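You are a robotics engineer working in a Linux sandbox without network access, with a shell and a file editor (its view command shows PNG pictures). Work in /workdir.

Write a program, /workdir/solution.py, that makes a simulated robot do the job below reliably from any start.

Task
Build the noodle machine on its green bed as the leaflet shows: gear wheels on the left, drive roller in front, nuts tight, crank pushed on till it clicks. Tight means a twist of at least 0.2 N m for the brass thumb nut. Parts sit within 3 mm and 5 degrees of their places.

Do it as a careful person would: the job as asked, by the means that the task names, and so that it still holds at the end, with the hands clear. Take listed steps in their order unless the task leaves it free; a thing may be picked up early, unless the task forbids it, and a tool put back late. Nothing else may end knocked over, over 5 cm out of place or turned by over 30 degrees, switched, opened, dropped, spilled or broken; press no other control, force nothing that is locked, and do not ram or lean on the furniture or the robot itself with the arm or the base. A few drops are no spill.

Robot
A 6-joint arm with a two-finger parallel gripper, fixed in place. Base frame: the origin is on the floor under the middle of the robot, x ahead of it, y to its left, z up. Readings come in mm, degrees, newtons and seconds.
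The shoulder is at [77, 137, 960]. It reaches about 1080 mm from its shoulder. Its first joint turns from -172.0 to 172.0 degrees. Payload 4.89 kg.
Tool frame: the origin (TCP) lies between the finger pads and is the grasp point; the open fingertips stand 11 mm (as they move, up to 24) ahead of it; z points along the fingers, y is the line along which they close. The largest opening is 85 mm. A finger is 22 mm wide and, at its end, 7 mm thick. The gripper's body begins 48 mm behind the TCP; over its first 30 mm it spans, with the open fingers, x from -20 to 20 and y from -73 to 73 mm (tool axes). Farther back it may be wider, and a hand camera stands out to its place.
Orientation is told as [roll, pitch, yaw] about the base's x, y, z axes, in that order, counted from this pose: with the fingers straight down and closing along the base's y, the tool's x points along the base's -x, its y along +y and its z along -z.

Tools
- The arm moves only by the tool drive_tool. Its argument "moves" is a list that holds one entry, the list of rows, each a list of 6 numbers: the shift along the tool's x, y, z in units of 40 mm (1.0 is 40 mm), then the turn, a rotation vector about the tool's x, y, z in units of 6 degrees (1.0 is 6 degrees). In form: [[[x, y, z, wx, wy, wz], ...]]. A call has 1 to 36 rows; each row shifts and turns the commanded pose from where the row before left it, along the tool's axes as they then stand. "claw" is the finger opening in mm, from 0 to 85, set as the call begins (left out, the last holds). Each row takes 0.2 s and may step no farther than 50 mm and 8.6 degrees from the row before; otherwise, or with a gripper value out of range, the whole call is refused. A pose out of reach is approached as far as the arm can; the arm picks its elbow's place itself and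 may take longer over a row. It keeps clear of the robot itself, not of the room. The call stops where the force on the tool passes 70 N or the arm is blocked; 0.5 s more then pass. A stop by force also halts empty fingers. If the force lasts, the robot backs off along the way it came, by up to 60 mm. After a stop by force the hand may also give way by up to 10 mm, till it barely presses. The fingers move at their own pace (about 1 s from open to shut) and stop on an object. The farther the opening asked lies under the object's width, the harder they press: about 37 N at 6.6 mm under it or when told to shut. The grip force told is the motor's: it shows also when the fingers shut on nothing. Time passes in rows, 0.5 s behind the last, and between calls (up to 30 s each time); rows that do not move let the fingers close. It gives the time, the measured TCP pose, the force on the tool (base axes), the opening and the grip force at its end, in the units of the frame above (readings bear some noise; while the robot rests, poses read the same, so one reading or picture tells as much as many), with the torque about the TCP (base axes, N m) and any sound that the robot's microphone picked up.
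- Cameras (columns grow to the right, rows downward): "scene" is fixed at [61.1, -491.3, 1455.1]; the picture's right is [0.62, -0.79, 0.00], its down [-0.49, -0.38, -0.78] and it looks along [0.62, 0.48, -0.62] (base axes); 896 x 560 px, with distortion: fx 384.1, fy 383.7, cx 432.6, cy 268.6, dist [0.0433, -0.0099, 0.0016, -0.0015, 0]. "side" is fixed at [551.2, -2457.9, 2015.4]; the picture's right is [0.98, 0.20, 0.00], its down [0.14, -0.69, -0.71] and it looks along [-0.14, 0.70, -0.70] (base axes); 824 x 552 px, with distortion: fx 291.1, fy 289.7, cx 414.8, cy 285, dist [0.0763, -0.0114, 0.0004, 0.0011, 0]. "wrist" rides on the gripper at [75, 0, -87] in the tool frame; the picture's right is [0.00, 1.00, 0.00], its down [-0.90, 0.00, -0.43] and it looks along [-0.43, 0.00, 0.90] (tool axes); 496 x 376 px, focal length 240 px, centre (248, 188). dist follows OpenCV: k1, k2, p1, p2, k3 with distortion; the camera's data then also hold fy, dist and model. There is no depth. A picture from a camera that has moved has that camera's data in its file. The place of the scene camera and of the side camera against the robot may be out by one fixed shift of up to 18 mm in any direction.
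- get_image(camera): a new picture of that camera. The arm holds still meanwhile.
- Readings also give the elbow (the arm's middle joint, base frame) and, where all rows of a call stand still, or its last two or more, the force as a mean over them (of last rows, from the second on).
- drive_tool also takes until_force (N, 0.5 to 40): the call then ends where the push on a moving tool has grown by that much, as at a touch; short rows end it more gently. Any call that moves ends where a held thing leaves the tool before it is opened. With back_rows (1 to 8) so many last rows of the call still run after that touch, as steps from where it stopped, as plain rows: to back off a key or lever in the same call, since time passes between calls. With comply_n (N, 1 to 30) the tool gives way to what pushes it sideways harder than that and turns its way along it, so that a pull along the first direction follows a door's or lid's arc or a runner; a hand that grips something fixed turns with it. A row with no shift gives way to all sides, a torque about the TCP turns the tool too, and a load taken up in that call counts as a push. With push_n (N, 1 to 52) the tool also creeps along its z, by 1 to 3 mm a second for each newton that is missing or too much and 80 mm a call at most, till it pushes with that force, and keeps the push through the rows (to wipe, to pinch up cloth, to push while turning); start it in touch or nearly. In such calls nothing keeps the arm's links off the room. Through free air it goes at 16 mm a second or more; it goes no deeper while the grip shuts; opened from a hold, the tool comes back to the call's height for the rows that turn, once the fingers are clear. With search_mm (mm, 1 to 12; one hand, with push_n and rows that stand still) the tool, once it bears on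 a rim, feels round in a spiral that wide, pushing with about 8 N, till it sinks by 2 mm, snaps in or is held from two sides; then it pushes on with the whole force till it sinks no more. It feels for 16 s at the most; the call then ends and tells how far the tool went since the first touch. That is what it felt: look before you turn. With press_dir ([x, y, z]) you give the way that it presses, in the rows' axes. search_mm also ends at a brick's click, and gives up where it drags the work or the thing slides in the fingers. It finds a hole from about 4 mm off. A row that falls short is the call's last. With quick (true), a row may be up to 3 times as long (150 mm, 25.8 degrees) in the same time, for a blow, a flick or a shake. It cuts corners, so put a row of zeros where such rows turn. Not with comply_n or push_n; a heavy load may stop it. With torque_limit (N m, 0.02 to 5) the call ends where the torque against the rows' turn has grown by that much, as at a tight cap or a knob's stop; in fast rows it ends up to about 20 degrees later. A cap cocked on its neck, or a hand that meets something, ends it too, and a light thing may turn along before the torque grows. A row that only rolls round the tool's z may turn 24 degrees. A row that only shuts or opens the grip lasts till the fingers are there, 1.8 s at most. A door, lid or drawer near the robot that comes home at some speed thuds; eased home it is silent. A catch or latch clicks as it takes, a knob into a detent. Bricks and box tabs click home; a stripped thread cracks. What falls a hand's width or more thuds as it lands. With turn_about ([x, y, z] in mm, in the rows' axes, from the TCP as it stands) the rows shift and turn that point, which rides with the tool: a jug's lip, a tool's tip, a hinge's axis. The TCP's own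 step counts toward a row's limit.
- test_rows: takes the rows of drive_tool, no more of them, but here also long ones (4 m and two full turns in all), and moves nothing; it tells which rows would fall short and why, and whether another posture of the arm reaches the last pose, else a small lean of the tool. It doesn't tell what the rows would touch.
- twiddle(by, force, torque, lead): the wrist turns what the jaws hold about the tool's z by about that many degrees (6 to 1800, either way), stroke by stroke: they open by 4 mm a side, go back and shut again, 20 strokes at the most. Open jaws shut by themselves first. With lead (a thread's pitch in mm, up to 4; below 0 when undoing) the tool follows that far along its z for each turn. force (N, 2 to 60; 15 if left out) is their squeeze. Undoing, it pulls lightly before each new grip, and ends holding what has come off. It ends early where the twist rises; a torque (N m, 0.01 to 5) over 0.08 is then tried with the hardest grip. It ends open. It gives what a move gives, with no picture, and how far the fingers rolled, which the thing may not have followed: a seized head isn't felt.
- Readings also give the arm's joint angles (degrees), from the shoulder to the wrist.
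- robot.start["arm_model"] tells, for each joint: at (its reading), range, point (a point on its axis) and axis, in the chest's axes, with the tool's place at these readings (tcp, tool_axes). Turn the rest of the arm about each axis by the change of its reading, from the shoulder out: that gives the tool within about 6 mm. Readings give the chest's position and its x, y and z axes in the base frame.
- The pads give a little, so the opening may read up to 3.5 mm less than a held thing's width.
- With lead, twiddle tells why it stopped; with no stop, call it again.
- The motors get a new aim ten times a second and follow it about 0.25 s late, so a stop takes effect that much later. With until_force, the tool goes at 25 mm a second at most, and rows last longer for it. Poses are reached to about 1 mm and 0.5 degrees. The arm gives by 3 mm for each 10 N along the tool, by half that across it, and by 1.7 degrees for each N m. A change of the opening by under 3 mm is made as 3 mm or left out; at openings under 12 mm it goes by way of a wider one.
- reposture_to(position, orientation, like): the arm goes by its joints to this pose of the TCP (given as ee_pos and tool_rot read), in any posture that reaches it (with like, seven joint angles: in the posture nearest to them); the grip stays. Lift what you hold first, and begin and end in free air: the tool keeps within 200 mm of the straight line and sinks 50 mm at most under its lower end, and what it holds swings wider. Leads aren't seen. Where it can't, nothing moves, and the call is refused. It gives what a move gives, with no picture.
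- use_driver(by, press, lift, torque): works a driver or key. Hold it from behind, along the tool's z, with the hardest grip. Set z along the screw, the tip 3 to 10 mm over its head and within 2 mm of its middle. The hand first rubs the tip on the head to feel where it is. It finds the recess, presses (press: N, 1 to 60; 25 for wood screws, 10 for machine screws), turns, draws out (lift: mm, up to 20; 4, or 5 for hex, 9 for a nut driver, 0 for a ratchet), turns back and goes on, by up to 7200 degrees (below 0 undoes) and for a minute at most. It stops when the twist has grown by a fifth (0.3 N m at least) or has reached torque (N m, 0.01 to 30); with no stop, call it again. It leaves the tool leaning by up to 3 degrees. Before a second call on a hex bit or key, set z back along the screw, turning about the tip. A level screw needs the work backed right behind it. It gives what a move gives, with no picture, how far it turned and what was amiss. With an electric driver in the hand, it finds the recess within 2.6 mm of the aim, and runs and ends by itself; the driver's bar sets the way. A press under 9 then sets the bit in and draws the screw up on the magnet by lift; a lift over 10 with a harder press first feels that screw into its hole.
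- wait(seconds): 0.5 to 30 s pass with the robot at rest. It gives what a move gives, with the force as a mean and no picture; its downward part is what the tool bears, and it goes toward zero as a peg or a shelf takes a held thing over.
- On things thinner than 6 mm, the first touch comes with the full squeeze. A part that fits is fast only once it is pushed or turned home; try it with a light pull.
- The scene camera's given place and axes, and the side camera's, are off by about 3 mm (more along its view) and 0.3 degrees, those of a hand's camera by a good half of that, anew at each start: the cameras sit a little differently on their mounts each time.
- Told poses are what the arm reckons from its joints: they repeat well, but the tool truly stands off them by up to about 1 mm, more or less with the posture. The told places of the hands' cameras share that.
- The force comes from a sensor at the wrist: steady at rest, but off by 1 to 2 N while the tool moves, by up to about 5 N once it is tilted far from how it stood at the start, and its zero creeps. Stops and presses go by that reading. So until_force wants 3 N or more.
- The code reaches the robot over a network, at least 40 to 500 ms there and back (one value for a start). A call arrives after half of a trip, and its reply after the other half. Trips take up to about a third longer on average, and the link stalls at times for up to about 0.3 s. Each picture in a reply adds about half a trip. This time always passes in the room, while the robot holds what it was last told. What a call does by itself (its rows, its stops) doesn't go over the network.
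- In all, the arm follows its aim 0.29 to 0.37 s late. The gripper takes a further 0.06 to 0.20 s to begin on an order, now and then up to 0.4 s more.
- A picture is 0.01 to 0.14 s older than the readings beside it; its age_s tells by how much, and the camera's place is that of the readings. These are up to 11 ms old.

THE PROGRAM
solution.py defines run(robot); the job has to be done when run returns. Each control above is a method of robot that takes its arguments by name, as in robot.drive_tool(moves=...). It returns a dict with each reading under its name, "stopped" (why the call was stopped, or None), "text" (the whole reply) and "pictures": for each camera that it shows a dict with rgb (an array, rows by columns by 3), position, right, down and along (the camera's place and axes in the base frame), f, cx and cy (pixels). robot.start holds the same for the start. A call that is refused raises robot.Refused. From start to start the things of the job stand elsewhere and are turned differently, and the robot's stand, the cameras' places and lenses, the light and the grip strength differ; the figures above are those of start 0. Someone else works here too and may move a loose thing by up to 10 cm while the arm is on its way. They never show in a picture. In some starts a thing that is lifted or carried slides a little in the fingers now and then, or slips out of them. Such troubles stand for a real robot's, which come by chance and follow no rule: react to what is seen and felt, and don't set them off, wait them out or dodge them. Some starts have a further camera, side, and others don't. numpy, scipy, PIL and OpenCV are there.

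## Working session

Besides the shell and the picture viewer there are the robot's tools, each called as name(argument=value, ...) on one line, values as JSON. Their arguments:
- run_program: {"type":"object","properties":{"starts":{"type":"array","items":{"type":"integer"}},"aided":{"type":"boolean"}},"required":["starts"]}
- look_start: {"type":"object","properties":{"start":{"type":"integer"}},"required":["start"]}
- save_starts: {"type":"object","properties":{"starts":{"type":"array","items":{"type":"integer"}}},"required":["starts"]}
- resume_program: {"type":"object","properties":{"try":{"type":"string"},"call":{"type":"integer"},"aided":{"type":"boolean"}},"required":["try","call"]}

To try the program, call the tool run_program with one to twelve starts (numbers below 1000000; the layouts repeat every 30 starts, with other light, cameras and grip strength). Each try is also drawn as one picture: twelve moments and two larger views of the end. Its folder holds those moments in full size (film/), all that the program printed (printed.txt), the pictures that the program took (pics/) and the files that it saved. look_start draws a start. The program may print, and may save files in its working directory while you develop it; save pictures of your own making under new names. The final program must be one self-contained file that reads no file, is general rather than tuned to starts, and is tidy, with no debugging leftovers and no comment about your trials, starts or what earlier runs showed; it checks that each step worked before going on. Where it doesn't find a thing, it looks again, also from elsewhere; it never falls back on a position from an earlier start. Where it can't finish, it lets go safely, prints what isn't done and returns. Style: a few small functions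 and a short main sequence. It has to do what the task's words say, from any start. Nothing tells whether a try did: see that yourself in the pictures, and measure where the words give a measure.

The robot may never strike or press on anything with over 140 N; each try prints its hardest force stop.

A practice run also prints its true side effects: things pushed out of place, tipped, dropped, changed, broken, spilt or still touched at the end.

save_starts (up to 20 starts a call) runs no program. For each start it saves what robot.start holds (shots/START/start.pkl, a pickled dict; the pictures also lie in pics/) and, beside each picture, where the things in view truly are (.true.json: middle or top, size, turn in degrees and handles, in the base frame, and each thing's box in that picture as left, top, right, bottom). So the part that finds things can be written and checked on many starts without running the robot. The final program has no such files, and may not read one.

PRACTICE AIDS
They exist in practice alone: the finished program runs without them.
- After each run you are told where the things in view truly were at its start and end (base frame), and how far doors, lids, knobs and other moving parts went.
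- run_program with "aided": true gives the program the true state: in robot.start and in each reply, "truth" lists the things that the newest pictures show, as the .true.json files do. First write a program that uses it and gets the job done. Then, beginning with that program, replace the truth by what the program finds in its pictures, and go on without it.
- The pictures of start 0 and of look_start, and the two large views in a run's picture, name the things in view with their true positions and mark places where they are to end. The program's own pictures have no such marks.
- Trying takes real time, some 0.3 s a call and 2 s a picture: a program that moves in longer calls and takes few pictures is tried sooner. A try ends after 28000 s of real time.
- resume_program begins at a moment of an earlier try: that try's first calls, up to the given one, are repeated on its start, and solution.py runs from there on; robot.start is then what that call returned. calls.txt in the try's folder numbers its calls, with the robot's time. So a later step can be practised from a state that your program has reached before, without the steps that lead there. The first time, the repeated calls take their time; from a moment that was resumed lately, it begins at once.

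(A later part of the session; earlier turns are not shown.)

```bash
cd /workdir && cat src/a_head.py src/b1_shape.py src/c_view.py
```

```text
"""Builds the noodle machine on its green bed, in the order of the leaflet.

Parts are found by fitting their edge models to pictures of the hand camera.
Lengths are in mm, angles in degrees, and poses are 4 x 4 matrices. The machine
frame stands on the middle of the bed's top: x to the right, y to the back, z up.
"""
import contextlib
import copy
import functools
import itertools

import cv2
import numpy as np
from numpy.linalg import inv, norm
from scipy.spatial import ConvexHull
from scipy.spatial.transform import Rotation

EX, EY, EZ = np.eye(3)


class Trouble(Exception):
    """A step did not work out."""


# ---------------------------------------------------------------- poses

def shift(x=0.0, y=0.0, z=0.0):
    pose = np.eye(4)
    pose[:3, 3] = x, y, z
    return pose


def turn(x=0.0, y=0.0, z=0.0):
    pose = np.eye(4)
    pose[:3, :3] = cv2.Rodrigues(np.radians([x, y, z]))[0]
    return pose


def nudge(step):
    """The pose made of a shift (step[:3]) and a rotation vector (step[3:])."""
    return shift(*step[:3]) @ turn(*step[3:])


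def between(a, b):
    """The step from pose a to pose b, in a's axes."""
    rel = inv(a) @ b
    return np.r_[rel[:3, 3], Rotation.from_matrix(rel[:3, :3]).as_rotvec(degrees=True)]


def apply(pose, points):
    return np.asarray(points, float) @ pose[:3, :3].T + pose[:3, 3]


def heading(vector):
    return np.degrees(np.arctan2(vector[1], vector[0]))


def unit(vectors):
    return vectors / np.maximum(norm(vectors, axis=-1, keepdims=True), 1e-9)


def either_way(pose):
    return [pose, pose @ turn(z=180)]


DOWN = turn(y=180)


# ---------------------------------------------------------------- shapes

def circle(centre, axis, radius, count):
    u = unit(np.cross(axis, EY if abs(axis[1]) < 0.9 else EX))
    angles = np.arange(count)[:, None] * 2 * np.pi / count
    return centre + radius * (np.cos(angles) * u + np.sin(angles) * np.cross(axis, u))


class Shape:
    """The edges that a thing shows and the convex solids that it is made of.

    A gleaming shape is a vessel that shows by the bright rods of its rim, where their walls are seen from inside.
    """

    def __init__(self, gleaming=False):
        self.gleaming = gleaming
        self.points, self.tangents = np.zeros((0, 3)), np.zeros((0, 3))
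        self.rods, self.hulls, self.cloud = [], [], np.zeros((0, 3))
        self.middle, self.radius = np.zeros(3), 0.0

    def line(self, a, b):
        a, b = np.array(a, float), np.array(b, float)
        count = max(1, int(norm(b - a) / 2.5 + 0.43))
        along = (np.arange(count)[:, None] + 1) / (count + 1)
        self.points = np.r_[self.points, a + along * (b - a)]
        self.tangents = np.r_[self.tangents, np.tile(unit(b - a), (count, 1))]

    def loop(self, corners):
        for a, b in zip(corners, np.roll(corners, -1, axis=0)):
            self.line(a, b)

    def ring(self, centre, axis, radius):
        points = circle(np.array(centre, float), axis, radius, max(20, 4 * int(radius * 0.77)))
        self.points = np.r_[self.points, points]
        self.tangents = np.r_[self.tangents, unit(np.cross(axis, points - centre))]

    def solid(self, corners):
        hull = ConvexHull(corners)
        self.hulls.append(np.unique(hull.equations.round(4), axis=0))
        pairs = {tuple(sorted(pair)) for face in hull.simplices for pair in itertools.combinations(face, 2)}
        cloud = np.vstack([np.linspace(a, b, int(norm(b - a) / 5) + 2) for a, b in hull.points[list(pairs)]])
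        self.cloud = np.r_[self.cloud, cloud[np.unique((cloud / 3).round(), axis=0, return_index=True)[1]]]
        self.middle = (self.cloud.min(axis=0) + self.cloud.max(axis=0)) / 2
        self.radius = norm(self.cloud - self.middle, axis=1).max()

    def prism(self, lower, upper, edges=True):
        self.solid(np.r_[lower, upper])
        if edges:
            self.loop(lower)
            self.loop(upper)
            for a, b in zip(lower, upper):
                self.line(a, b)

    def box(self, xs, ys, zs, edges=True):
        self.prism(rectangle(xs, ys, zs[0]), rectangle(xs, ys, zs[1]), edges)

    def rod(self, a, b, radius, rims=(0, 1), sides=True):
        ends = np.array([a, b], float)
        axis = unit(ends[1] - ends[0])
        self.solid(np.vstack([circle(end, axis, radius, 12) for end in ends]))
        for index in rims:
            self.ring(ends[index], axis, radius)
        if sides:
            self.rods.append((*ends, radius))

    def edges(self, eye, every=False):
        """Edge points and their directions, with the outlines of rods as seen from eye; every: dull ones too."""
        points, tangents = [self.points], [self.tangents]
        for a, b, radius in self.rods:
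            axis = unit(b - a)
            across = eye - a - (eye - a) @ axis * axis
            near = radius / max(norm(across), radius)
            count = max(1, int(norm(b - a) / 2.5 + 0.43))
            middle = a + (np.arange(count)[:, None] + 1) / (count + 1) * (b - a)
            dull = self.gleaming and unit(across) @ unit((a + b) * (1, 1, 0)) > -0.14
            for side in (-1, 1) if every or not dull else ():
                out = near * unit(across) + side * np.sqrt(1 - near ** 2) * np.cross(axis, unit(across))
                points.append(middle + radius * out)
                tangents.append(np.tile(-side * axis, (count, 1)))
        return np.vstack(points), np.vstack(tangents)

    def hides(self, points, eye, skin=0.4):
        """Which points lie behind the shape; a negative skin makes the shape thicker."""
        hidden = np.zeros(len(points), bool)
        if not np.any(norm(np.cross(unit(points - eye), self.middle - eye), axis=1) < self.radius):
            return hidden
        for planes in self.hulls:
            start = points @ planes[:, :3].T + planes[:, 3] + skin
            rate = (eye - points) @ planes[:, :3].T + 1e-9
            cross = -start / rate
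            enter = np.where(rate < 0, cross, 0).max(axis=1).clip(min=0)
            hidden |= enter < np.where(rate > 0, cross, 1).min(axis=1).clip(max=1)
        return hidden

    def distance(self, points, limit=60.0):
        """About how near the nearest of the points comes to the shape (below 0: inside)."""
        near = np.all((points > self.cloud.min(axis=0) - limit) & (points < self.cloud.max(axis=0) + limit), axis=1)
        return min((points[near] @ planes[:, :3].T + planes[:, 3]).max(axis=1).min(initial=limit)
                   for planes in self.hulls)


def gap(thing, other, limit=25.0):
    """About how far two placed shapes are apart, up to limit."""
    (a, a_pose), (b, b_pose) = thing, other
    rel = inv(a_pose) @ b_pose
    if norm(apply(rel, b.middle) - a.middle) > a.radius + b.radius + limit:
        return limit
    return min(a.distance(apply(rel, b.cloud), limit), b.distance(apply(inv(rel), a.cloud), limit))


def rectangle(xs, ys, z):
    return np.array([(xs[0], ys[0], z), (xs[1], ys[0], z), (xs[1], ys[1], z), (xs[0], ys[1], z)], float)


def span(half, middle=0.0):
    return middle - half, middle + half


# ---------------------------------------------------------------- pictures

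MOUNT = shift(75.3, 0, -87) @ turn(y=-25.47) @ turn(z=90)


class View:
    """A picture of the hand camera, with the tool's pose and the things that may hide others."""

    def __init__(self, picture, correction):
        self.told = np.eye(4)
        self.told[:3, :3] = Rotation.from_matrix(
            np.transpose([picture[key] for key in ("right", "down", "along")])).as_matrix()
        self.told[:3, 3] = picture["position"]
        self.pose, self.tool = self.told @ correction, self.told @ inv(MOUNT)
        self.focal, self.centre = picture["f"], np.array([picture["cx"], picture["cy"]]) - 0.5
        self.rgb = cv2.GaussianBlur(picture["rgb"].astype(np.float32), (0, 0), 0.6)
        self.things, self.tolerance = [], 0.8

    def project(self, points):
        local = (points - self.pose[:3, 3]) @ self.pose[:3, :3]
        return local[..., :2] / np.maximum(local[..., 2:], 1.0) * self.focal + self.centre

    def inside(self, pixels, border=3):
        return np.all((pixels > border) & (pixels < np.array(self.rgb.shape[1::-1]) - 1 - border), axis=-1)

    def sample(self, pixels):
        return cv2.remap(self.rgb, pixels.astype(np.float32), None, cv2.INTER_CUBIC,
                         borderMode=cv2.BORDER_REPLICATE)

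    def shows(self, points, own=None):
        """Which points are in the picture and behind none of the known things, but for their own."""
        shown = self.inside(self.project(points))
        for shape, pose in self.things:
            if shown.any() and not (own and shape is own[0] and norm(pose[:3, 3] - own[1][:3, 3]) < 12):
                back = inv(pose)
                shown[shown] = ~shape.hides(apply(back, points[shown]), apply(back, self.pose[:3, 3]), -0.8)
        return shown

    def outline(self, shape, pose):
        """The visible edge points of a shape (own frame), their pixels and their normals."""
        eye = apply(inv(pose), self.pose[:3, 3])
        points, tangents = shape.edges(eye)
        keep = ~shape.hides(points, eye)
        keep[keep] = self.shows(apply(pose, points[keep]), (shape, pose))
        points, tangents = points[keep], tangents[keep]
        pixels = self.project(apply(pose, points))
        along = unit(self.project(apply(pose, points + 0.1 * tangents)) - pixels)
        return points, pixels, along[:, ::-1] * (-1, 1)

    def find_edges(self, pixels, normals, reach, rising=False):
        """How far along each normal the most likely edge lies, and how clear it is (0 to 1)."""
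        if not len(pixels):
            return np.zeros(0), np.zeros(0)
        steps = np.arange(-reach - 1, reach + 1.1, 0.5)
        lines = pixels[:, None] + steps[:, None] * normals[:, None]
        along = (normals[:, ::-1] * (-1, 1))[:, None]
        before, on, after = (self.sample(lines + side * along) for side in (-1.2, 0, 1.2))
        colours = (before + on + after) / 3
        crooked = ((after - before)[:, 2:-2] ** 2).mean(axis=-1) / 2.4 ** 2
        change = colours[:, 2:] - colours[:, :-2]
        slope = change.mean(axis=-1).clip(min=0) if rising else norm(change, axis=-1) / np.sqrt(3)
        left, peak, right = slope[:, :-2], slope[:, 1:-1], slope[:, 2:]
        offsets = steps[2:-2] + 0.25 * (right - left) / np.maximum(2 * peak - left - right, 1e-3)
        clear = np.where((peak >= left) & (peak > right), peak ** 2 / (peak ** 2 + 2 * crooked + 16), 0)
        merit = clear * peak ** 0.3 / (1 + (offsets / reach) ** 2)
        best = np.arange(len(pixels)), merit.argmax(axis=1)
        return np.where(clear[best] > 0, offsets[best], 0), clear[best]


class Silhouette(View):
    """A view that shows only what is yellow, so that a brass part has a clean contour and no gleams."""

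    def __init__(self, view, white):
        vars(self).update(vars(view))
        colours = view.rgb / white
        yellow = ((colours[..., :2].min(axis=-1) - colours[..., 2] - 0.02) / 0.11).clip(0, 1)
        self.rgb, self.tolerance = np.dstack([100 * yellow] * 3).astype(np.float32), 1.3

    def outline(self, shape, pose):
        """Evenly spaced points of the outer contour, with normals that point inward."""
        points, pixels, normals = super().outline(shape, pose)
        camera = inv(pose) @ self.pose
        eye, aside = camera[:3, 3], normals @ camera[:3, :2].T
        ahead, behind = (shape.hides(2 * (points + side * aside) - eye, eye, 0) for side in (1, -1))
        keep = np.flatnonzero(ahead != behind)
        keep = keep[np.unique((pixels[keep] * norm(eye) / self.focal / 2).round(), axis=0, return_index=True)[1]]
        return points[keep], pixels[keep], normals[keep] * np.where(ahead[keep], 1, -1)[:, None]

    def find_edges(self, pixels, normals, reach, *_):
        """Only an edge from dull to yellow counts."""
        return super().find_edges(pixels, normals, reach, rising=True)


@functools.lru_cache(maxsize=8)
def silhouette(view, white):
    return Silhouette(view, np.array(white))


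def settle(place, sigmas, reaches=(6, 4, 3, 2, 1.5, 1.5)):
    """Finds the parameters that lay edge models on the edges in pictures.

    place(parameters) yields (view, shape, pose) for every model in every picture, and sigmas
    says how far each parameter is expected from zero. Also returns the share of the visible
    edge points that found an edge, and their number.
    """
    sigmas = np.array(sigmas, float)
    values = np.zeros(len(sigmas))
    for reach in reaches:
        models = list(place(values))
        outlines = [view.outline(shape, pose) for view, shape, pose in models]
        offsets, clear = np.hstack([view.find_edges(pixels, normals, reach, shape.gleaming)
                                    for (view, shape, _), (_, pixels, normals) in zip(models, outlines)])

        def moved(trial):
            return np.concatenate([((view.project(apply(pose, points)) - pixels) * normals).sum(axis=1)
                                   for (view, _, pose), (points, pixels, normals) in zip(place(trial), outlines)])

        slopes = np.transpose([moved(values + step) * 100 for step in np.eye(len(values)) / 100])
        change = np.zeros(len(values))
        for _ in range(6):
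            weights = clear / (1 + ((offsets - slopes @ change) / (0.25 * reach)) ** 2) ** 2
            change = np.linalg.solve(slopes.T * weights @ slopes + np.diag(sigmas ** -2.0),
                                     slopes.T @ (weights * offsets) - values / sigmas ** 2)
        values = values + change
    found = clear * (np.abs(offsets - slopes @ change) < models[0][0].tolerance)
    return values, found.sum() / max(len(found), 1), len(found)
```

```bash
cd /workdir && cat src/d_search.py src/e_arm.py
```

```text
# ---------------------------------------------------------------- finding things

CELL, BINS = 2.5, 12
UPRIGHT, ASKEW = (8, 8, 0.5, 0.01, 0.01, 6), (8, 8, 8, 8, 8, 8)
TILTS = [(0, 0), (0, 10), (0, -10), (0, 20), (0, -20), (18, 0), (-18, 0)]


class Thing:
    def __init__(self, kind, pose):
        self.kind, self.shape, self.pose = kind, kind.shape, pose


def table_colour(views):
    """The colour of the table's top: the most common grey in the pictures."""
    colours = np.vstack([view.rgb[:240:4, ::4].reshape(-1, 3) for view in views]).clip(min=0) + 4
    tint = np.log(colours[:, ::2] / colours[:, 1:2])
    return np.median(colours[(norm(tint, axis=1) < 0.2) & (colours[:, 1] > 70)], axis=0)


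def likeness(colours, white, kind):
    """How well colours suit a kind of part, from 0 to 1."""
    logs = np.log((colours.clip(min=0) + 4) / white)
    traits = np.stack([logs[..., 0] - logs[..., 1], logs[..., 2] - logs[..., 1], logs.mean(axis=-1)], axis=-1)
    beyond = np.maximum(kind.colour[0] - traits, traits - kind.colour[1]).clip(min=0) / (0.05, 0.05, 0.2)
    return np.exp(-(beyond ** 2).sum(axis=-1)).astype(np.float32)


class Plan:
    """A picture as it looks laid on level planes, on a square grid round a centre."""

    def __init__(self, view, centre, radius):
        self.view, self.levels = view, {}
        ticks = np.arange(-radius - 130, radius + 131, CELL)
        self.grid = np.stack(np.meshgrid(ticks + centre[0], ticks + centre[1]), axis=-1)
        self.rim = int(130 / CELL)

    def level(self, z):
        """The colours at height z, and for each direction how much they look like an edge."""
        z = 4 * round(z / 4)
        if z not in self.levels:
            pixels = self.view.project(np.dstack([self.grid, np.full(self.grid.shape[:2], z)]))
            colours = self.view.sample(pixels) * self.view.inside(pixels)[..., None]
            dx, dy = (cv2.Sobel(colours, cv2.CV_32F, *order) / 8 for order in ((1, 0), (0, 1)))
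            xx, xy, yy = (dx * dx).mean(axis=2), (dx * dy).mean(axis=2), (dy * dy).mean(axis=2)
            edges = []
            for angle in np.arange(BINS) * np.pi / BINS:
                c, s = float(np.cos(angle)), float(np.sin(angle))
                across = xx * s * s - 2 * xy * s * c + yy * c * c
                edge = across / (4 * (xx + yy) - 3 * across + 16)
                edge = (edge + cv2.dilate(edge, np.ones((3, 3)))) / 2
                edges.append(edge - 0.6 * cv2.blur(edge, (11, 11)))
            self.levels[z] = colours, edges
        return self.levels[z]

    def shifted(self, image, offset):
        x, y = np.rint(offset[:2] / CELL).astype(int).clip(-self.rim, self.rim) + self.rim
        size = len(image) - 2 * self.rim
        return image[y:y + size, x:x + size]

    def sweep(self, kind, rest, white, count):
        """The poses at which the top edges and the colour of a kind of part fit best, with their scores."""
        rest = shift(z=TABLE) @ rest
        points, tangents = top_edges(kind.shape, rest)
        spots = apply(rest, kind.spots)
        suits = likeness(self.level(spots[:, 2].mean())[0], white, kind)
        period = kind.period if rest[2, 2] > 0.9 else 360
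        yaws = np.arange(0, period or 1, 400 / np.ptp(points[:, :2], axis=0).max())
        best = np.zeros(self.shifted(suits, np.zeros(2)).shape, np.float32)
        best_yaw = best.copy()
        for yaw in yaws:
            bins = np.rint((heading(tangents.T) + yaw) * BINS / 180).astype(int) % BINS
            score = sum(self.shifted(self.level(p[2])[1][k], p) for p, k in zip(apply(turn(z=yaw), points), bins))
            score *= sum(self.shifted(suits, p) for p in apply(turn(z=yaw), spots)) / len(spots) / len(points)
            best_yaw[score > best] = yaw
            best = np.maximum(best, score)
        rows, columns = np.nonzero((best == cv2.dilate(best, np.ones((7, 7)))) & (best > 0.1))
        order = np.argsort(-best[rows, columns])[:count]
        return [(best[r, c], shift(*self.grid[r + self.rim, c + self.rim]) @ turn(z=best_yaw[r, c]) @ rest)
                for r, c in zip(rows[order], columns[order])]


def top_edges(shape, rest):
    """Some sixty points of the level edges that show from anywhere above a thing at rest."""
    back = inv(rest)
    points, tangents = shape.edges(apply(back, (0.1, 0.1, 1e5)), every=True)
    tangents = tangents @ rest[:3, :3].T
    keep = np.abs(tangents[:, 2]) < 0.5
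    for i, j in CORNERS:
        keep &= ~shape.hides(points, apply(back, (2e4 * i, 2e4 * j, 1e5)), 1.0)
    every = np.flatnonzero(keep)[::max(1, keep.sum() // 60)]
    return apply(rest, points[every]), tangents[every]


def level(pose):
    """The pose at the same place with the base's axes."""
    return shift(*pose[:3, 3])


def fit(views, things, sigmas=UPRIGHT, reaches=(4, 3, 2, 1.5), frame=None):
    """The move of a group of things that fits the pictures best, and how sure that is, from 0 to 1.

    The sigmas count along and about the axes of frame, else of the base, at the first thing.
    """
    frame = level(things[0].pose) if frame is None else frame
    local = [(thing.shape, inv(frame) @ thing.pose) for thing in things]
    step, share, count = settle(
        lambda step: [(view, shape, frame @ nudge(step) @ pose) for view in views for shape, pose in local],
        sigmas, reaches)
    enough = 0.3 * len(things[0].shape.edges(1e3 * EZ, every=True)[0])
    return frame @ nudge(step) @ inv(frame), share * min(1.0, count / enough)


def is_lying_nut(kind, pose):
    return kind is NUT and abs(pose[2, 2]) < 0.7


def on_its_side(pose):
    """The poses of a nut that lies on its side, turned any way, where another pose has it."""
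    foot = *apply(pose, (0, 0, 10))[:2], apply(pose, NUT.shape.cloud)[:, 2].min()
    return [shift(*foot) @ turn(z=yaw) @ NUT.rests[1] @ shift(z=-10) for yaw in range(0, 360, 20)]


def locate(views, kind, guess, white, sigmas=UPRIGHT, reaches=(4, 3, 2, 1.5)):
    """How sure it is, by edges and colour, that a part lies near a guess, and its pose."""
    views = [view for view in views if view.shows(apply(guess, kind.spots)).mean() > 0.3]
    views = sorted(views, key=lambda view: norm(view.pose[:3, 3] - guess[:3, 3]))[:4]
    if not views:
        return 0.0, guess
    if is_lying_nut(kind, guess):
        move, sure = fit([silhouette(view, tuple(white)) for view in views], [Thing(kind, guess)], sigmas, reaches)
        sure *= 0.8  # a contour alone proves less than all the edges
    else:
        move, sure = fit(views, [Thing(kind, guess)], sigmas, reaches)
    spots = apply(move @ guess, kind.spots)
    colours = np.vstack([view.sample(view.project(spots)[None])[0][view.shows(spots)] for view in views])
    return sure * min(1.0, 1.4 * likeness(colours, white, kind).sum() / max(len(colours), 1)), move @ guess


def surest(findings):
    return max(findings, key=lambda finding: finding[0], default=(0.0, None))


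def around(pose, size):
    """The pose and its four level neighbours."""
    return [pose @ shift(x * size, y * size) for x, y in ((0, 0), (1, 0), (-1, 0), (0, 1), (0, -1))]


def level_axes(pose):
    """The two axes of a pose that are nearest to level, laid level."""
    return [unit(pose[:3, axis] * (1, 1, 0)) for axis in sorted(np.argsort(np.abs(pose[2, :3]))[:2])]


def rivals(kind, pose):
    """Further poses to start a fit from: long edges slide along themselves, and a wall's foot passes for a rim."""
    if is_lying_nut(kind, pose):
        return on_its_side(pose)
    (u, v), ticks = level_axes(pose), range(-20, 21, 5)
    return [shift(*a * u + b * v) @ pose for a in ticks for b in ticks if kind.shape.gleaming or not a * b]


def likeliest(attempt, guess, others):
    """The outcome of a fit from a guess, unless that is in doubt and one from another pose is clearly surer."""
    first = attempt(guess)
    if first[0] > 0.72:
        return first
    second = surest(map(attempt, others))
    return second if second[0] > max(first[0] + 0.08, 0.42) else first


def best_first(findings):
    return sorted(findings, key=lambda finding: -finding[0])


def search(views, spots, kinds, white, radius=180):
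    """Likely poses of parts that stand as in the kit, round the spots that the views were aimed at."""
    guesses = []
    for view, spot in zip(views, spots):
        plan = Plan(view, spot, radius)
        for kind in kinds:
            guesses += [(kind, guess) for _, guess in plan.sweep(kind, kind.rests[0], white, kind.count + 2)
                        if all(norm(between(guess, other) / (1, 1, 1, 1, 1, 2)) > 4
                               for same, other in guesses if same is kind)]
    return best_first((*locate(views, kind, guess, white), kind) for kind, guess in guesses)


def lies_plain(kind, pose):
    """Whether a part lies on the table in one of its rests."""
    return any(norm((pose[2] - way[2] - (0, 0, 0, TABLE)) / (1, 1, 1, 60)) < 0.03 for way in kind.ways)


def search_fallen(views, spots, kind, white, radius, hover):
    """Likely poses of a part that may lie any way, plain ones first; hover(pose) is its distance from a support."""
    guesses, findings = [], []
    propped = [turn(y=pitch) @ rest for pitch, rest in itertools.product((26, -26), kind.rests)
               if abs(rest[2, 0]) < 0.5 and kind is not NUT]
    for view, spot in zip(views, spots):
        plan = Plan(view, spot, radius)
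        guesses += [(score, pose, view) for lift, rest in itertools.product(range(0, 111, 22), kind.rests + propped)
                    for score, pose in plan.sweep(kind, shift(z=lift) @ rest, white, kind.count + 2)
                    if view.shows(apply(pose, kind.spots)).mean() > 0.5 and -8 < hover(pose) < 15]
    for _, pose, _ in guesses:
        if lies_plain(kind, pose):
            sure, pose = locate(views, kind, pose, white)
            findings.append((sure + 0.05, pose))
    for _, pose, view in best_first(guesses)[:14]:
        middle, (u, v) = apply(pose, kind.shape.middle), level_axes(pose)
        for nearer, (roll, pitch) in itertools.product((-11, 0, 11), TILTS):
            place = middle + nearer * unit(view.pose[:3, 3] - middle)
            guess = shift(*place) @ turn(*roll * u + pitch * v) @ shift(*-middle) @ pose
            if abs(hover(guess)) < 9:
                sure, guess = locate(views, kind, guess, white, ASKEW, (6, 4, 2, 1.5))
                findings.append((sure - abs(roll) / 500, guess))
    for _, pose in best_first(findings)[:5] if kind is NUT else ():
        findings.append(surest(locate(views, kind, guess, white, (8, 8, 2, 0.01, 0.01, 10), (6, 4, 2, 2))
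                               for guess in on_its_side(pose)))
    return best_first(findings)

# ---------------------------------------------------------------- the arm

JOINTS = [0, 1, 3, 4, 5, 6]
LINK = 56


class Kinematics:
    """The arm's joints, for telling ahead what is in reach and where the links go."""

    def __init__(self, start):
        model = start["arm_model"]
        self.home, self.axes = np.array(model["at"])[JOINTS], unit(np.array(model["axis"])[JOINTS])
        self.points = np.array(model["point"])[JOINTS] + start["chest position"]
        self.limits = np.array(model["range"])[JOINTS] + (5, -5)
        self.limits[2, 0], self.limits[4] = 14, (25, 155)
        self.tool = shift(*np.add(model["tcp"], start["chest position"]))
        self.tool[:3, :3] = Rotation.from_matrix(np.transpose(model["tool_axes"])).as_matrix()

    def forward(self, joints):
        """The tool's pose, and a point and the axis of each joint."""
        pose, points, axes = np.eye(4), [], []
        for point, axis, angle in zip(self.points, self.axes, joints - self.home):
            points.append(apply(pose, point))
            axes.append(pose[:3, :3] @ axis)
            pose = pose @ shift(*point) @ turn(*axis * angle) @ shift(*-point)
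        return pose @ self.tool, np.array(points), np.array(axes)

    def bearing(self, point):
        return heading(point[:2] - self.points[0, :2])

    def solve(self, pose):
        """The joint angles for a pose of the tool, or None if it is out of reach."""
        first = self.bearing(pose[:3, 3]) - 12
        joints = np.array([first, 20, 90, 110, 90, (first - heading(-pose[:3, 0]) + 180) % 360 - 180])
        for _ in range(25):
            now, points, axes = self.forward(joints)
            error = (between(now, pose).reshape(2, 3) @ now[:3, :3].T).ravel()
            if norm(error) < 0.01:
                joints[5] = (joints[5] + 180) % 360 - 180
                return joints if np.all((joints > self.limits[:, 0]) & (joints < self.limits[:, 1])) else None
            slopes = np.r_[np.radians(np.cross(axes, now[:3, 3] - points)).T, axes.T]
            step = np.linalg.lstsq(slopes, error, rcond=None)[0]
            joints = joints + step * min(1, 25 / np.abs(step).max())
        return None

    def links(self, joints):
        """Points along the forearm and the wrist; the links are up to LINK thick round them."""
        tool, points, _ = self.forward(joints)
        chain = [*points[2:], apply(tool, (0, 0, -190))]
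        return np.vstack([np.linspace(a, b, 16) for a, b in zip(chain, chain[1:])])


def waypoints(start, goal, step):
    """Poses on the straight way between two poses, each within one row's reach of the last."""
    way = between(start, goal)
    count = int(max(norm(way[:3]) / step, norm(way[3:]) / 7.5)) + 1
    return [start @ nudge(way * (index + 1) / count) for index in range(count)]


class Arm:
    """Moves the tool to poses, and keeps track of the pose that it was last told."""

    def __init__(self, robot):
        self.robot, self.kinematics = robot, Kinematics(robot.start)
        self.correction, self.bias = np.eye(4), np.zeros(3)
        self.heard, self.grasp = "", 0.0
        self.read(robot.start)
        self.aim = self.pose

    def call(self, control, **arguments):
        try:
            return getattr(self.robot, control)(**arguments)
        except self.robot.Refused as refusal:
            raise Trouble(f"a call was refused ({refusal})") from refusal

    def read(self, reply):
        self.reply, self.width, self.joints = reply, reply["width"], np.array(reply["joint angles"])[JOINTS]
        self.force = np.array(reply.get("mean force", reply["wrist_force"]), float)
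        self.heard += "".join(line for line in reply["text"].splitlines() if line.startswith("heard"))
        self.pose = shift(*reply["ee_pos"] + self.bias)
        self.pose[:3, :3] = Rotation.from_euler("xyz", reply["tool_rot"], degrees=True).as_matrix() @ DOWN[:3, :3]

    def drive(self, poses, still=2, **options):
        """Goes through the poses and rests; returns why it was stopped, if it was."""
        way = [self.aim, *poses]
        rows = [between(a, b) / (40, 40, 40, 6, 6, 6) for a, b in zip(way, poses)] + [np.zeros(6)] * still
        for first in range(0, len(rows), 36):
            self.read(self.call("drive_tool", moves=[np.array(rows[first:first + 36]).tolist()], **options))
            if self.grasp and (self.width < 0.6 * self.grasp or self.reply["gripper_force"] < 3):
                self.aim, self.grasp = self.pose, 0.0
                raise Trouble("a part has slipped out of the fingers")
            if self.reply["stopped"]:
                self.aim = self.pose
                return self.reply["stopped"]
        self.aim = way[-1]
        return None

    def follow(self, poses, **options):
        """Goes through poses in free air, where the reading also tells how far the arm sags."""
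        stopped = self.drive(poses, **options)
        if stopped:
            raise Trouble(f"the arm was stopped: {stopped}")
        drift = between(self.aim, self.pose)
        if np.abs(drift / (1, 1, 1, 0.6, 0.6, 0.6)).max() > 1:
            self.aim = self.pose

    def move(self, goal, step=35.0, **options):
        self.follow(waypoints(self.aim, goal, step), **options)

    def align(self, goal, reach=0.0):
        """Moves to a pose as closely as the arm can, for a point that lies reach ahead of the TCP."""
        for _ in range(3):
            self.move(goal, 10)
            error = between(goal @ shift(z=reach), self.pose @ shift(z=reach))
            if np.abs(error / (0.5, 0.5, 0.8, 0.45, 0.45, 0.45)).max() < 1:
                return
            self.aim = self.aim @ nudge(0.8 * between(self.aim, self.pose))

    def touch(self, goal, force, gentle=(0.0, 0.0)):
        """Moves straight towards a pose, the first and last gentle mm slowly; tells whether a push ended that."""
        start, way = self.aim, between(self.aim, goal)
        length = max(norm(way[:3]), 0.01)
        marks = [0.0]
        while marks[-1] < length:
            slow = marks[-1] < gentle[0] or marks[-1] + 4 > length - gentle[1]
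            marks.append(min(length, marks[-1] + (1.3 if slow else 5)))
        if not self.drive([start @ nudge(way * mark / length) for mark in marks[1:]], until_force=force):
            return False
        self.aim = start @ nudge(way * np.clip(between(start, self.pose)[:3] @ way[:3] / length ** 2, 0, 1))
        return True

    def short_of(self, goal, way):
        """How far the tool is from a pose, along a way."""
        return (goal[:3, 3] - self.pose[:3, 3]) @ way

    def sink(self, goal, gentle, slack):
        """Touches on towards a pose, more firmly where it sticks; tells whether the tool came within slack."""
        way, force = unit(goal[:3, 3] - self.aim[:3, 3]), 6
        for _ in range(6):
            before = self.short_of(goal, way)
            if not self.touch(goal, force, gentle) or self.short_of(goal, way) < slack:
                return True
            debug("touched", force, before, self.short_of(goal, way), self.force)
            if force > 10 and before - self.short_of(goal, way) < 1.5:
                break
            force = min(force + 3, 12)
        return False

    def press(self, way, force, **options):
        """Pushes along a way with a force."""
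        self.drive([], still=6, push_n=force, press_dir=(way @ self.aim[:3, :3]).tolist(), **options)
        self.aim = self.pose

    def twiddle(self, **options):
        """Turns what is between the fingers; tells whether the twist rose to the torque."""
        self.read(self.call("twiddle", **options))
        self.aim = self.pose
        debug("twiddle", self.reply["text"].split("\n")[-3:])
        return "torque asked" in str(self.reply["stopped"])

    def claw(self, width):
        self.grasp = 0.0
        self.drive([], still=1, claw=width)

    def look(self):
        view = View(self.call("get_image", camera="wrist")["pictures"]["wrist"], self.correction)
        view.things = [(jaws_shape(round(self.width)), view.tool)]
        change = 0.5 * (view.tool[:3, 3] - self.pose[:3, 3])
        self.bias = self.bias + change
        self.aim, self.pose = shift(*change) @ self.aim, shift(*change) @ self.pose
        return view
```

```bash
cd /workdir && cat src/f_bench.py src/g_jobs.py
```

```text
# ---------------------------------------------------------------- the bench

SURVEY = [(230, -90), (0, -90), (-230, -90), (-260, 110), (-260, 290), (0, 150), (230, 130)]
SURE = 0.48


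def hand(tool, width, load=None):
    """The placed shapes of the hand and of its load."""
    return [(jaws_shape(round(width)), tool), (WRIST, tool)] + ([(load.shape, tool @ load.pose)] if load else [])


class Bench:
    """What stands where on the table, and how the hand gets round it."""

    def __init__(self, arm):
        self.arm, self.white = arm, None
        self.bed = self.far_side = self.leaflet = self.rack = None
        self.loose, self.built = [], []
        self.held, self.last_seen = None, {}
        self.spots, self.shunned, self.vain = [], [], []
        self.stances = itertools.cycle([(370, 0), (330, 40), (330, -40), (290, 0)])

    def things(self, but=()):
        return [thing for thing in (self.bed, self.far_side, self.leaflet, self.rack, *self.loose, *self.built)
                if thing and thing not in but]

    def room(self, pieces, but=()):
        """How near placed shapes come to the table and the things on it."""
        gaps = [apply(pose, shape.cloud)[:, 2].min() - TABLE + 4 for shape, pose in pieces]
        return min(gaps + [gap(piece, (thing.shape, thing.pose)) for piece in pieces for thing in self.things(but)])

    def clearance(self, tool, width, but=(), load=None):
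        """How near the arm, the hand and its load come to things; below 0 if the pose can't be taken."""
        joints = self.arm.kinematics.solve(tool)
        if joints is None:
            return -100.0
        links = self.arm.kinematics.links(joints)
        gaps = [links[:, 2].min() - TABLE - 60]
        gaps += [thing.shape.distance(apply(inv(thing.pose), links), 90) for thing in self.things(self.loose)]
        return min(min(gaps) - LINK, self.room(hand(tool, width, load), but))

    def crossing(self, goal, bulge):
        """Poses that lead from the hand to a goal, on a level curve that bulges to one side."""
        kinematics, start = self.arm.kinematics, self.arm.aim
        a, b, way = self.arm.joints, kinematics.solve(goal), goal[:3, 3] - start[:3, 3]
        if b is None:
            raise Trouble("a place is out of reach")
        count = int(max((norm(way[:2]) + 2 * abs(bulge)) / 34, np.abs(b - a).sum() / 12)) + 1
        poses = []
        for share in np.arange(1, count) / count:
            poses.append(kinematics.forward(a + share * (b - a))[0])
            poses[-1][:3, 3] = start[:3, 3] + share * way + bulge * np.sin(np.pi * share) * unit(np.cross(EZ, way))
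            poses[-1][2, 3] = min(start[2, 3], goal[2, 3])
        return [start, *poses, goal]

    def safe_height(self, pose, width):
        """How high the tool has to be at a place to clear all things, also parts that were not seen there."""
        lowest = min(apply(place, shape.cloud)[:, 2].min() for shape, place in hand(pose, width, self.held))
        best = -np.inf, 0
        for rise in max(0, TABLE + 66 - lowest) + np.arange(0, 300, 12):
            room = self.clearance(shift(z=rise) @ pose, width, load=self.held)
            if room > best[0] + 1:
                best = room, rise
            if room > 14:
                break
        return pose[2, 3] + best[1]

    def route(self, goal, bulge, width):
        """The least clearance on a way to a goal that goes no higher than it has to, and that way."""
        poses = self.crossing(goal, bulge)
        heights = np.array([self.safe_height(pose, width) for pose in poses])
        heights = np.minimum(np.maximum.accumulate(heights), np.maximum.accumulate(heights[::-1])[::-1])
        inner = np.r_[0, heights[1:-1], 0]
        heights = np.max([heights, np.roll(inner, 1), np.roll(inner, -1)], axis=0)
        poses = [shift(z=height - pose[2, 3]) @ pose for height, pose in zip(heights, poses)]
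        return min(self.clearance(pose, width, load=self.held) for pose in poses[1:]), poses

    def travel(self, goal, **options):
        """Takes the hand over everything to a goal."""
        best = 0.0, None
        for bulge in (0, 80, -80, 160, -160):
            best = max(best, self.route(goal, bulge, options.get("claw", self.arm.width)), key=lambda route: route[0])
            if best[0] > 10:
                break
        if best[0] < 12 or bulge: debug("travel", best[0], bulge, best[1] and np.array([p[2, 3] for p in best[1]]).round())
        if best[1] is None:
            raise Trouble("there is no free way to a place")
        corners = [self.arm.aim, *best[1], goal]
        self.arm.follow([pose for a, b in zip(corners, corners[1:]) if norm(between(a, b)) > 0.05
                         for pose in waypoints(a, b, 38)], **options)

    def viewpoint(self, target, distance, yaw=None):
        """A free pose of the tool from which the camera sees a point from above."""
        bearing = self.arm.kinematics.bearing(target)
        for far, lean, more, swing in itertools.product((0, 80), (0, 10, 20, 30, 40), (0, 40), (0, -30, 30)):
            tool = turn(z=(bearing if yaw is None else yaw) + swing) @ turn(y=-lean) @ DOWN
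            tool = shift(*target - apply(tool @ MOUNT, (0, -0.12 * distance, distance + far + more))) @ tool
            if self.clearance(tool, 85) > 15:
                return tool
        raise Trouble("there is no free view of a place")

    def look_at(self, target, distance, yaw=None):
        self.travel(self.viewpoint(np.array(target, float), distance, yaw), claw=85)
        return self.arm.look()

    def screened(self, views, but=()):
        """The views, told which known things may hide others in them."""
        for view in views:
            view.things[1:] = [(thing.shape, thing.pose) for thing in self.things(but)]
        return views

    def find_bed(self):
        """Looks over the table from high up, in several directions if need be, and then closely at the bed."""
        for bearing in (0, -35, 35, -70, 70):
            self.travel(turn(z=bearing) @ shift(540, 0, 1200) @ DOWN, claw=85)
            view = self.arm.look()
            self.white = table_colour([view])
            sure, pose, *_ = surest(search([view], [apply(turn(z=bearing), (620, 0, 0))], [BED], self.white, 420))
            if sure > 0.55:
                self.bed = Thing(BED, pose if pose[:2, 1] @ pose[:2, 3] > 0 else pose @ turn(z=180))
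                if self.calibrate():
                    return
        raise Trouble("the green bed is not to be seen")

    def calibrate(self):
        """Looks at the bed from several sides, to learn its pose and how the camera sits; tells whether it did."""
        bed, pads = self.bed.pose, pads_shape()
        views = [self.look_at(apply(bed, (0, 0, 45)), 270, heading(bed[:3, 1]) + swing)
                 for swing in (90, 30, -30, -90)]
        bare = [copy.copy(view) for view in views]
        for view in bare:
            view.things = []

        def place(values):
            for view, twin in zip(views, bare):
                view.pose = twin.pose = view.told @ nudge(values[:6])
                yield view, BED.shape, bed @ nudge(values[6:])
                yield twin, pads, view.tool

        values, share, _ = settle(place, (2, 2, 2, 0.2, 0.2, 0.2, 8, 8, 1, 0.01, 0.01, 5), (8, 6, 4, 3, 2, 1.5, 1.5))
        if share < 0.5:
            return False
        self.arm.correction, self.bed.pose = nudge(values[:6]), bed @ nudge(values[6:])
        self.white, self.far_side = table_colour(views), Thing(FAR_SIDE, self.bed.pose)
        debug("cal", values[:6], share, self.bed.pose[:3, 3], heading(self.bed.pose[:3, 1]), self.white, self.arm.bias)
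        return True

    def missing(self):
        """The kinds of part of which not all are accounted for."""
        known = [thing.kind for thing in (*self.loose, *self.built, self.held) if thing]
        return [kind for kind in KIT if known.count(kind) < kind.count]

    def at_hand(self, kind):
        return [thing for thing in self.loose if thing.kind is kind]

    def forget(self, thing):
        self.loose.remove(thing)
        self.last_seen[thing.kind] = thing.pose[:3, 3]

    def find_leaflet(self, views):
        guesses = [self.bed.pose @ shift(x, y, -14) for x in range(-20, 200, 12) for y in (240, 256, 272)]
        sure, pose = surest(locate(views, LEAFLET, guess, self.white, reaches=(6, 3, 1.5)) for guess in guesses)
        debug("leaflet", sure, (inv(self.bed.pose) @ pose)[:3, 3])
        if sure > 0.3:
            self.leaflet = Thing(LEAFLET, pose)

    def find_rack(self, views, spots):
        """Finds the rack by a comb in it, and with it the rollers and combs in their slots."""
        findings = []
        for _, comb, _ in search(views, spots, [COMB], self.white)[:3]:
            for (_, y, z), yaw in itertools.product(RACK_SLOTS[:2], (0, 180)):
                pose = comb @ turn(z=yaw) @ shift(0, -y, -z)
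                group = [Thing(RACK, pose), *(Thing(kind, pose @ shift(0, y, z)) for kind, y, z in RACK_SLOTS)]
                near = sorted(views, key=lambda view: norm(view.pose[:3, 3] - pose[:3, 3]))[:3]
                move, sure = fit(near, group)
                findings.append((sure, [Thing(thing.kind, move @ thing.pose) for thing in group]))
        sure, group = surest(findings)
        debug("rack", np.sort([f[0] for f in findings]))
        if sure > 0.42:
            self.rack = group[0]
            self.loose += group[1:]

    def take_stock(self, views, findings):
        """Adds the findings of missing parts that bear a closer fit, and that rest clear of other things."""
        for sure, pose, kind in findings:
            least = SURE * kind.clarity
            if sure > 0.7 * least and kind in self.missing() and self.is_clear(kind, pose):
                sigmas = UPRIGHT if lies_plain(kind, pose) else ASKEW
                closer = [locate(self.screened(views), kind, guess, self.white, sigmas, (2, 1.5, 1.5))
                          for guess in around(pose, 3) + rivals(kind, pose)]
                sure, pose = surest(finding for finding in closer if self.can_rest(kind, finding[1]))
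                debug("found", kind.name, sure, *([pose[:3, 3], heading(pose[:3, 0]), pose[2, :3]] if sure else []))
                if sure > least:
                    self.loose.append(Thing(kind, pose))
                    if self.spots: snap(views[0], self.loose[-1:])

    def leeway(self, kind, pose):
        """How near a part comes to other things; the rack's shape has no slots, so at their height it is left out."""
        return self.room([(kind.shape, pose)], [self.rack] if pose[2, 3] > TABLE + 26 else [])

    def is_clear(self, kind, pose):
        return self.leeway(kind, pose) > -3

    def hover(self, kind, pose):
        """How far a part is off the table and the things on it; below 0 where it would be inside them."""
        nearest = min(apply(pose, kind.shape.cloud)[:, 2].min() - TABLE, self.room([(kind.shape, pose)]))
        return nearest if nearest >= 0 else min(self.leeway(kind, pose), 0)

    def can_rest(self, kind, pose):
        return self.is_clear(kind, pose) and self.hover(kind, pose) < 4

    def is_double(self, views, kind, pose):
        """Whether a finding only shows a known part of its kind once more, at another depth."""
        spots, eyes = apply(pose, kind.spots), [view.pose[:3, 3] for view in views]
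        return any(np.mean([thing.shape.hides(apply(inv(thing.pose), 2 * spots - eye), apply(inv(thing.pose), eye), -5)
                            for eye in eyes]) > 0.5 for thing in self.things() if thing.kind is kind)

    def fallen(self, views, spots, kind, radius):
        """Findings of a part that may lie any way, the likeliest first."""
        findings = search_fallen(self.screened(views), spots, kind, self.white, radius,
                                 lambda pose: self.hover(kind, pose))
        return [(sure, pose, kind) for sure, pose in findings
                if sure > 0.3 * kind.clarity and self.can_rest(kind, pose) and not self.is_double(views, kind, pose)]

    def hunt(self, views, spots, kind):
        """Looks in the views for missing parts; those of a kind may have fallen, so they get a closer look."""
        others = [other for other in self.missing() if other is not kind]
        self.take_stock(views, search(self.screened(views), spots, others, self.white))
        looked = []
        for _, pose, _ in self.fallen(views, spots, kind, 200) if kind in self.missing() else ():
            middle = apply(pose, kind.shape.middle)
            is_new = all(norm(middle - spot) > 45 for spot in looked + self.vain)
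            if is_new and len(looked) < 2 and kind in self.missing():
                debug("closer", kind.name, middle, pose[2, :3])
                looked.append(middle)
                with contextlib.suppress(Trouble):
                    close = self.look_from_sides(middle, 150 + 1.2 * kind.shape.radius)
                    self.take_stock(close, self.fallen(close, [middle] * 3, kind, 40)[:5])
        self.vain = looked + self.vain[:3] if kind in self.missing() else []

    def survey(self, kind=None):
        """Looks over the whole table for all that is not accounted for, each time from other sides."""
        distance, swing = next(self.stances)
        spots = [apply(self.bed.pose, (x, y, 0)) for x, y in SURVEY]
        views = self.screened([self.look_at(spot, distance, self.arm.kinematics.bearing(spot) + swing)
                               for spot in spots])
        if not self.leaflet:
            self.find_leaflet(views)
        if not self.rack:
            self.find_rack(views, spots)
        self.hunt(views, spots, kind)
        self.spots = self.spots or [(a.pose[:2, 3] + b.pose[:2, 3]) / 2
                                    for a, b in itertools.combinations_with_replacement(self.loose, 2)]

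    def get_bearings(self):
        """Finds the bed and what is round it; it looks again for the leaflet and the rack, which are in the way."""
        self.find_bed()
        for _ in range(3):
            self.survey()
            if self.leaflet and self.rack:
                return

    def look_from_sides(self, spot, distance, swing=0):
        return [self.look_at(spot, distance, self.arm.kinematics.bearing(spot) + swing + side) for side in (-60, 0, 60)]

    def look_round(self, spot, kind):
        """Looks round a spot for parts that have left their places or have come to lie there."""
        spot, (distance, swing) = np.r_[spot[:2], TABLE + 10], next(self.stances)
        views = self.look_from_sides(spot, distance, swing / 2)
        for view in views:
            self.update(view, 450)
        self.hunt(views, [spot] * 3, kind)

    def racked(self):
        """The parts that lie in the slots of the rack."""
        slots = [(kind, self.rack.pose @ shift(0, y, z)) for kind, y, z in RACK_SLOTS] if self.rack else []
        return [thing for thing in self.loose
                if any(kind is thing.kind and norm(between(slot, thing.pose)[:3]) < 2.5 for kind, slot in slots)]

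    def update(self, view, reach=330):
        """Checks the loose things that show in a view; those that have gone are forgotten."""
        racked = self.racked()
        if racked and view.shows(np.array([thing.pose[:3, 3] + 20 * EZ for thing in racked])).any():
            move, sure = fit(self.screened([view]), [self.rack, *racked], (2, 2, .5, .01, .01, 1))
            debug("rack", sure, between(self.rack.pose, move @ self.rack.pose))
            for thing in (self.rack, *racked) if sure > 0.4 else ():
                thing.pose = move @ thing.pose
        for thing in list(self.loose):
            self.screened([view], [thing])
            near = norm(thing.pose[:3, 3] - view.pose[:3, 3]) < reach
            if near and view.shows(apply(thing.pose, thing.shape.cloud)).mean() > 0.75:
                sigmas = (0.3, 0.3, 0.2, 0.01, 0.01, 0.2) if thing in racked else (3, 3, 0.3, 0.01, 0.01, 3)
                sure, pose = likeliest(lambda guess: locate([view], thing.kind, guess, self.white, sigmas, (3, 2, 1.5)),
                                       thing.pose, [] if thing in racked else rivals(thing.kind, thing.pose))
                debug("  see", thing.kind.name, sure, between(thing.pose, pose)[[0, 1, 2, 5]])
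                if sure > SURE - 0.15:
                    thing.pose = pose
                elif thing not in racked:
                    self.forget(thing)
        snap(view, self.loose)

    def open_spots(self):
        """Clear spots on the table between the places of the kit's parts, the roomiest first."""
        taken = np.vstack([apply(thing.pose, thing.shape.cloud)[:, :2] for thing in self.things() + self.shunned])
        spots = []
        for room, spot in best_first((norm(taken - spot, axis=1).min(), spot) for spot in self.spots):
            if room > 22 and all(norm(spot - other) > 20 for other in spots):
                spots.append(spot)
        return spots[:30]

    def free_places(self, kind, rest):
        """Poses in which a part could be left: in the rack, on its rails (a comb rights itself there), or at rest."""
        slots = [self.rack.pose @ shift(0, y, z) for same, y, z in RACK_SLOTS if same is kind and self.rack]
        if kind is COMB:
            slots += [self.rack.pose @ shift(0, y, 47.5) @ turn(x=tilt) for y in (-18, -60, 20) for tilt in (54, -54)]
        yield from (place for slot in slots for place in either_way(slot) if self.is_clear(kind, place))
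        if apply(rest, kind.shape.cloud)[:, 2].min() < 3:
            rest = shift(*-apply(rest, kind.shape.middle) * (1, 1, 0)) @ rest
            for spot, yaw in itertools.product(self.open_spots(), range(0, 360, 30)):
                place = shift(*spot, TABLE) @ turn(z=yaw) @ rest
                if self.room([(kind.shape, shift(z=8) @ place)]) > 8:
                    yield place


# ---------------------------------------------------------------- the leaflet's steps

class Grip:
    """A pose of the tool in a part's frame, with the fingertips depth beyond a point.

    The less usual a grip is, the more it costs. With a tilt, the hand comes in rolled by that
    much more, and the part swings into line as the fingers close.
    """

    def __init__(self, point, width, yaw, lean=0, roll=0, cost=0.0, spare=10, depth=0, tilt=0):
        self.width, self.opening = width, min(width + spare, 85)
        self.tool, self.start = (shift(*point) @ turn(z=yaw) @ turn(x=angle) @ turn(y=-lean) @ DOWN
                                 @ shift(z=depth - fingertip(width)) for angle in (roll, roll + tilt))
        self.cost = cost + abs(lean) / 15 + abs(tilt) / 6


def across(z, width, offsets=(0,), leans=(0,), cost=0.0, spare=10):
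    """Grips across a long part."""
    return [Grip((x, 0, z), width, yaw, lean, cost=cost + abs(x) / 10, spare=spare)
            for x, yaw, lean in itertools.product(offsets, (0, 180), leans)]


def by_wall(side, distance, z, offsets, leans, cost=0.0, slope=0.0, depth=0, tilts=(0,)):
    """Grips on the wall of a vessel that faces a side, and on the wall opposite."""
    return [Grip(apply(turn(z=side + half), (x, -distance, z)), 3, side + half + 90 - 90 * hand, lean, hand * slope,
                 cost + abs(x) / 10, 13, depth, hand * tilt)
            for half, x, hand, lean, tilt in itertools.product((0, 180), offsets, (1, -1), leans, tilts)]


def all_round(axis, width, points):
    """Grips that close along y, z or any level axis, from every side: for turning a part over."""
    ways = {"y": [(0, 0), (180, 0)], "z": [(0, 90), (0, -90)], "any": [(yaw, 0) for yaw in range(0, 360, 30)]}[axis]
    return [Grip(point, width, yaw, lean, roll) for point, (yaw, roll), lean
            in itertools.product(points, ways, range(0, 360, 15))]


def block_pinches(height):
    return all_round("y", 20, [(0, 0, height / 2)]) + all_round("z", height, [(0, 0, height / 2)])


class Job:
    """A part's way into the machine.

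    The seats are poses of the part that all count as its place, and it comes to them against
    the direction out. It is guided from entry before its seat on, and slides freely till stop
    before it. Where the fingers have no room, it may be let go up to fall before its seat.
    It counts as in place within play of where it slides to.
    """

    def __init__(self, name, kind, seats, grips, entry, fall=0.0, stop=0.0, out=EZ, play=3.0):
        self.name, self.kind, self.seats, self.out = name, kind, seats, out
        self.entry, self.fall, self.stop, self.play = entry, fall, stop, play
        self.grips = sorted(grips, key=lambda grip: grip.cost)

    def before(self, seat, distance):
        return shift(*self.out * distance) @ seat


def post_jobs(kind, z, grips, fall=0.0):
    return [Job(f"{name} {kind.name}", kind, either_way(shift(side * POST_X, 0, z) @ turn(z=90)), grips,
                POST_TOP - z, fall) for name, side in (("left", -1), ("right", 1))]


def roller_job(name, kind, y, z, radius, tilt):
    grips = [Grip((x, 0, 0), 2 * radius, yaw, cost=(7 - depth) / 2 + abs(x) / 4 + abs(roll) / 6, depth=depth, tilt=roll)
             for depth, x, yaw, roll in itertools.product((7, 4.5), (0, -30, 30), (0, 180), (0, -18, 18, -34, 34))]
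    return Job(f"{name} {kind.name}", kind, [shift(0, y, z) @ turn(x=tilt)], grips, 11, 1.5, play=4.0)


def comb_job(name, y):
    askew = [Grip((0, 0, 0.5), 6, yaw, lean, cost=6, spare=8 + abs(tilt) / 3, tilt=tilt)
             for yaw, lean, tilt in itertools.product((0, 180), (0, -12, 12), (0, -20, 20)) if lean or tilt]
    grips = across(0.5, 6, spare=8) + across(4.5, 6, (-36, 36), cost=2, spare=6) + askew
    return Job(f"{name} noodle comb", COMB, either_way(shift(0, y, 44)), grips, 11, 18)


def nut_job(name, i, j):
    seats = [shift(i * POST_X, j * POST_Y, 109) @ turn(z=yaw) for yaw in range(0, 360, 90)]
    return Job(f"{name} thumb nut", NUT, seats, NUT_GRIPS, 14, 8, 8)


def block_grips(height):
    return across(height - 22, 20, (0, -10, 10, -20, 20), (0, -15, 15, -30))


SHAFT = shift(79.5, -18.5, 89)
PAN_GRIPS = by_wall(0, 68, 10.5, (0, -15, 15), (0, -10)) + by_wall(90, 52.5, 7, (0, -15, 15), (0, 15, -15, 30), 1)
BAR_GRIPS = (across(3, 20, (0, -10, 10, -20, 20), (0, -15, 15, -30))
             + [Grip((0, 0, 15 + abs(lean) / 6), 8, yaw, lean, cost=4.5)
                for yaw in (0, 90, 180, 270) for lean in (0, 12, -12)])
HOPPER_GRIPS = (across(26, 55, (0, -25, 25), range(0, 51, 10), spare=14)
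                + by_wall(90, 52.3, 34, (0,), range(-45, 46, 9), 2, depth=8)
                + by_wall(0, 23.3, 33, (0, -25, 25), range(0, 41, 10), 2, 21.5, 7.5, (0, 7, 14)))
NUT_GRIPS = [Grip((0, 0, 2.5), 25, yaw) for yaw in range(0, 360, 30)]
CRANK_GRIPS = [Grip((22, 30, -4 * side), 8, side * yaw, lean, 90 - 90 * side, cost=2 * (yaw < 0))
               for side, yaw, lean in itertools.product((1, -1), (90, -90), (0, -15, 15, -30, 30))]
PINCHES = {CHEEK: block_pinches(55), BLOCK: block_pinches(40),
           BAR: all_round("y", 20, [(0, 0, 7)]) + all_round("z", 14, [(-22, 0, 7), (22, 0, 7)]),
           NUT: all_round("any", 25, [(0, 0, 10)]),
           COMB: (all_round("z", 29, itertools.product((0, -38, 38), (-2, 2), [-4]))
                  + all_round("z", 10.5, itertools.product((-68, 68), (-2, 2), [5.2])))}

JOBS = [Job("flour pan", PAN, either_way(shift()), PAN_GRIPS, 7, play=2.0),
        *post_jobs(CHEEK, 0, block_grips(55)),
        roller_job("back", GROOVED, 13.5, 49, 12.5, 0), roller_job("front", GROOVED, -13.5, 49, 12.5, 50),
        comb_job("back", 31), comb_job("front", -31),
        *post_jobs(BLOCK, 55, block_grips(40)),
        roller_job("back", SMOOTH, 18.5, 89, 17.5, 0), roller_job("front", DRIVE, -18.5, 89, 17.5, 45),
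        *post_jobs(BAR, 95, BAR_GRIPS, 12),
        nut_job("back left", -1, 1), nut_job("front right", 1, -1),
        nut_job("back right", 1, 1), nut_job("front left", -1, -1),
        Job("dough hopper", HOPPER, either_way(shift(z=109)), HOPPER_GRIPS, 11, play=4.0),
        Job("crank", CRANK, [SHAFT @ turn(x=roll) for roll in (15, 30, 45, 135, 150, 165)], CRANK_GRIPS,
            16, 6, 0, EX)]
GRIPS = {job.kind: job.grips + PINCHES.get(job.kind, []) for job in JOBS}


def is_steep(tool):
    """Whether the fingers point down and close about level, as they must on the table."""
    return tool[2, 2] < -0.6 and abs(tool[2, 1]) < 0.45


def onward_grips(kind, rest):
    """The grips by which a part at rest can be taken to the machine, or turned nearer to upright."""
    better = list(itertools.takewhile(lambda way: abs(way[2, 3] - rest[2, 3]) + abs(way[2, 2] - rest[2, 2]) > 0.01,
                                      kind.ways))
    grips = [grip for grip in GRIPS[kind] if is_steep(rest @ grip.tool)]
    turning = [grip for grip in grips if any(is_steep(way @ grip.tool) for way in better)]
    return (turning or grips)[:12]
```

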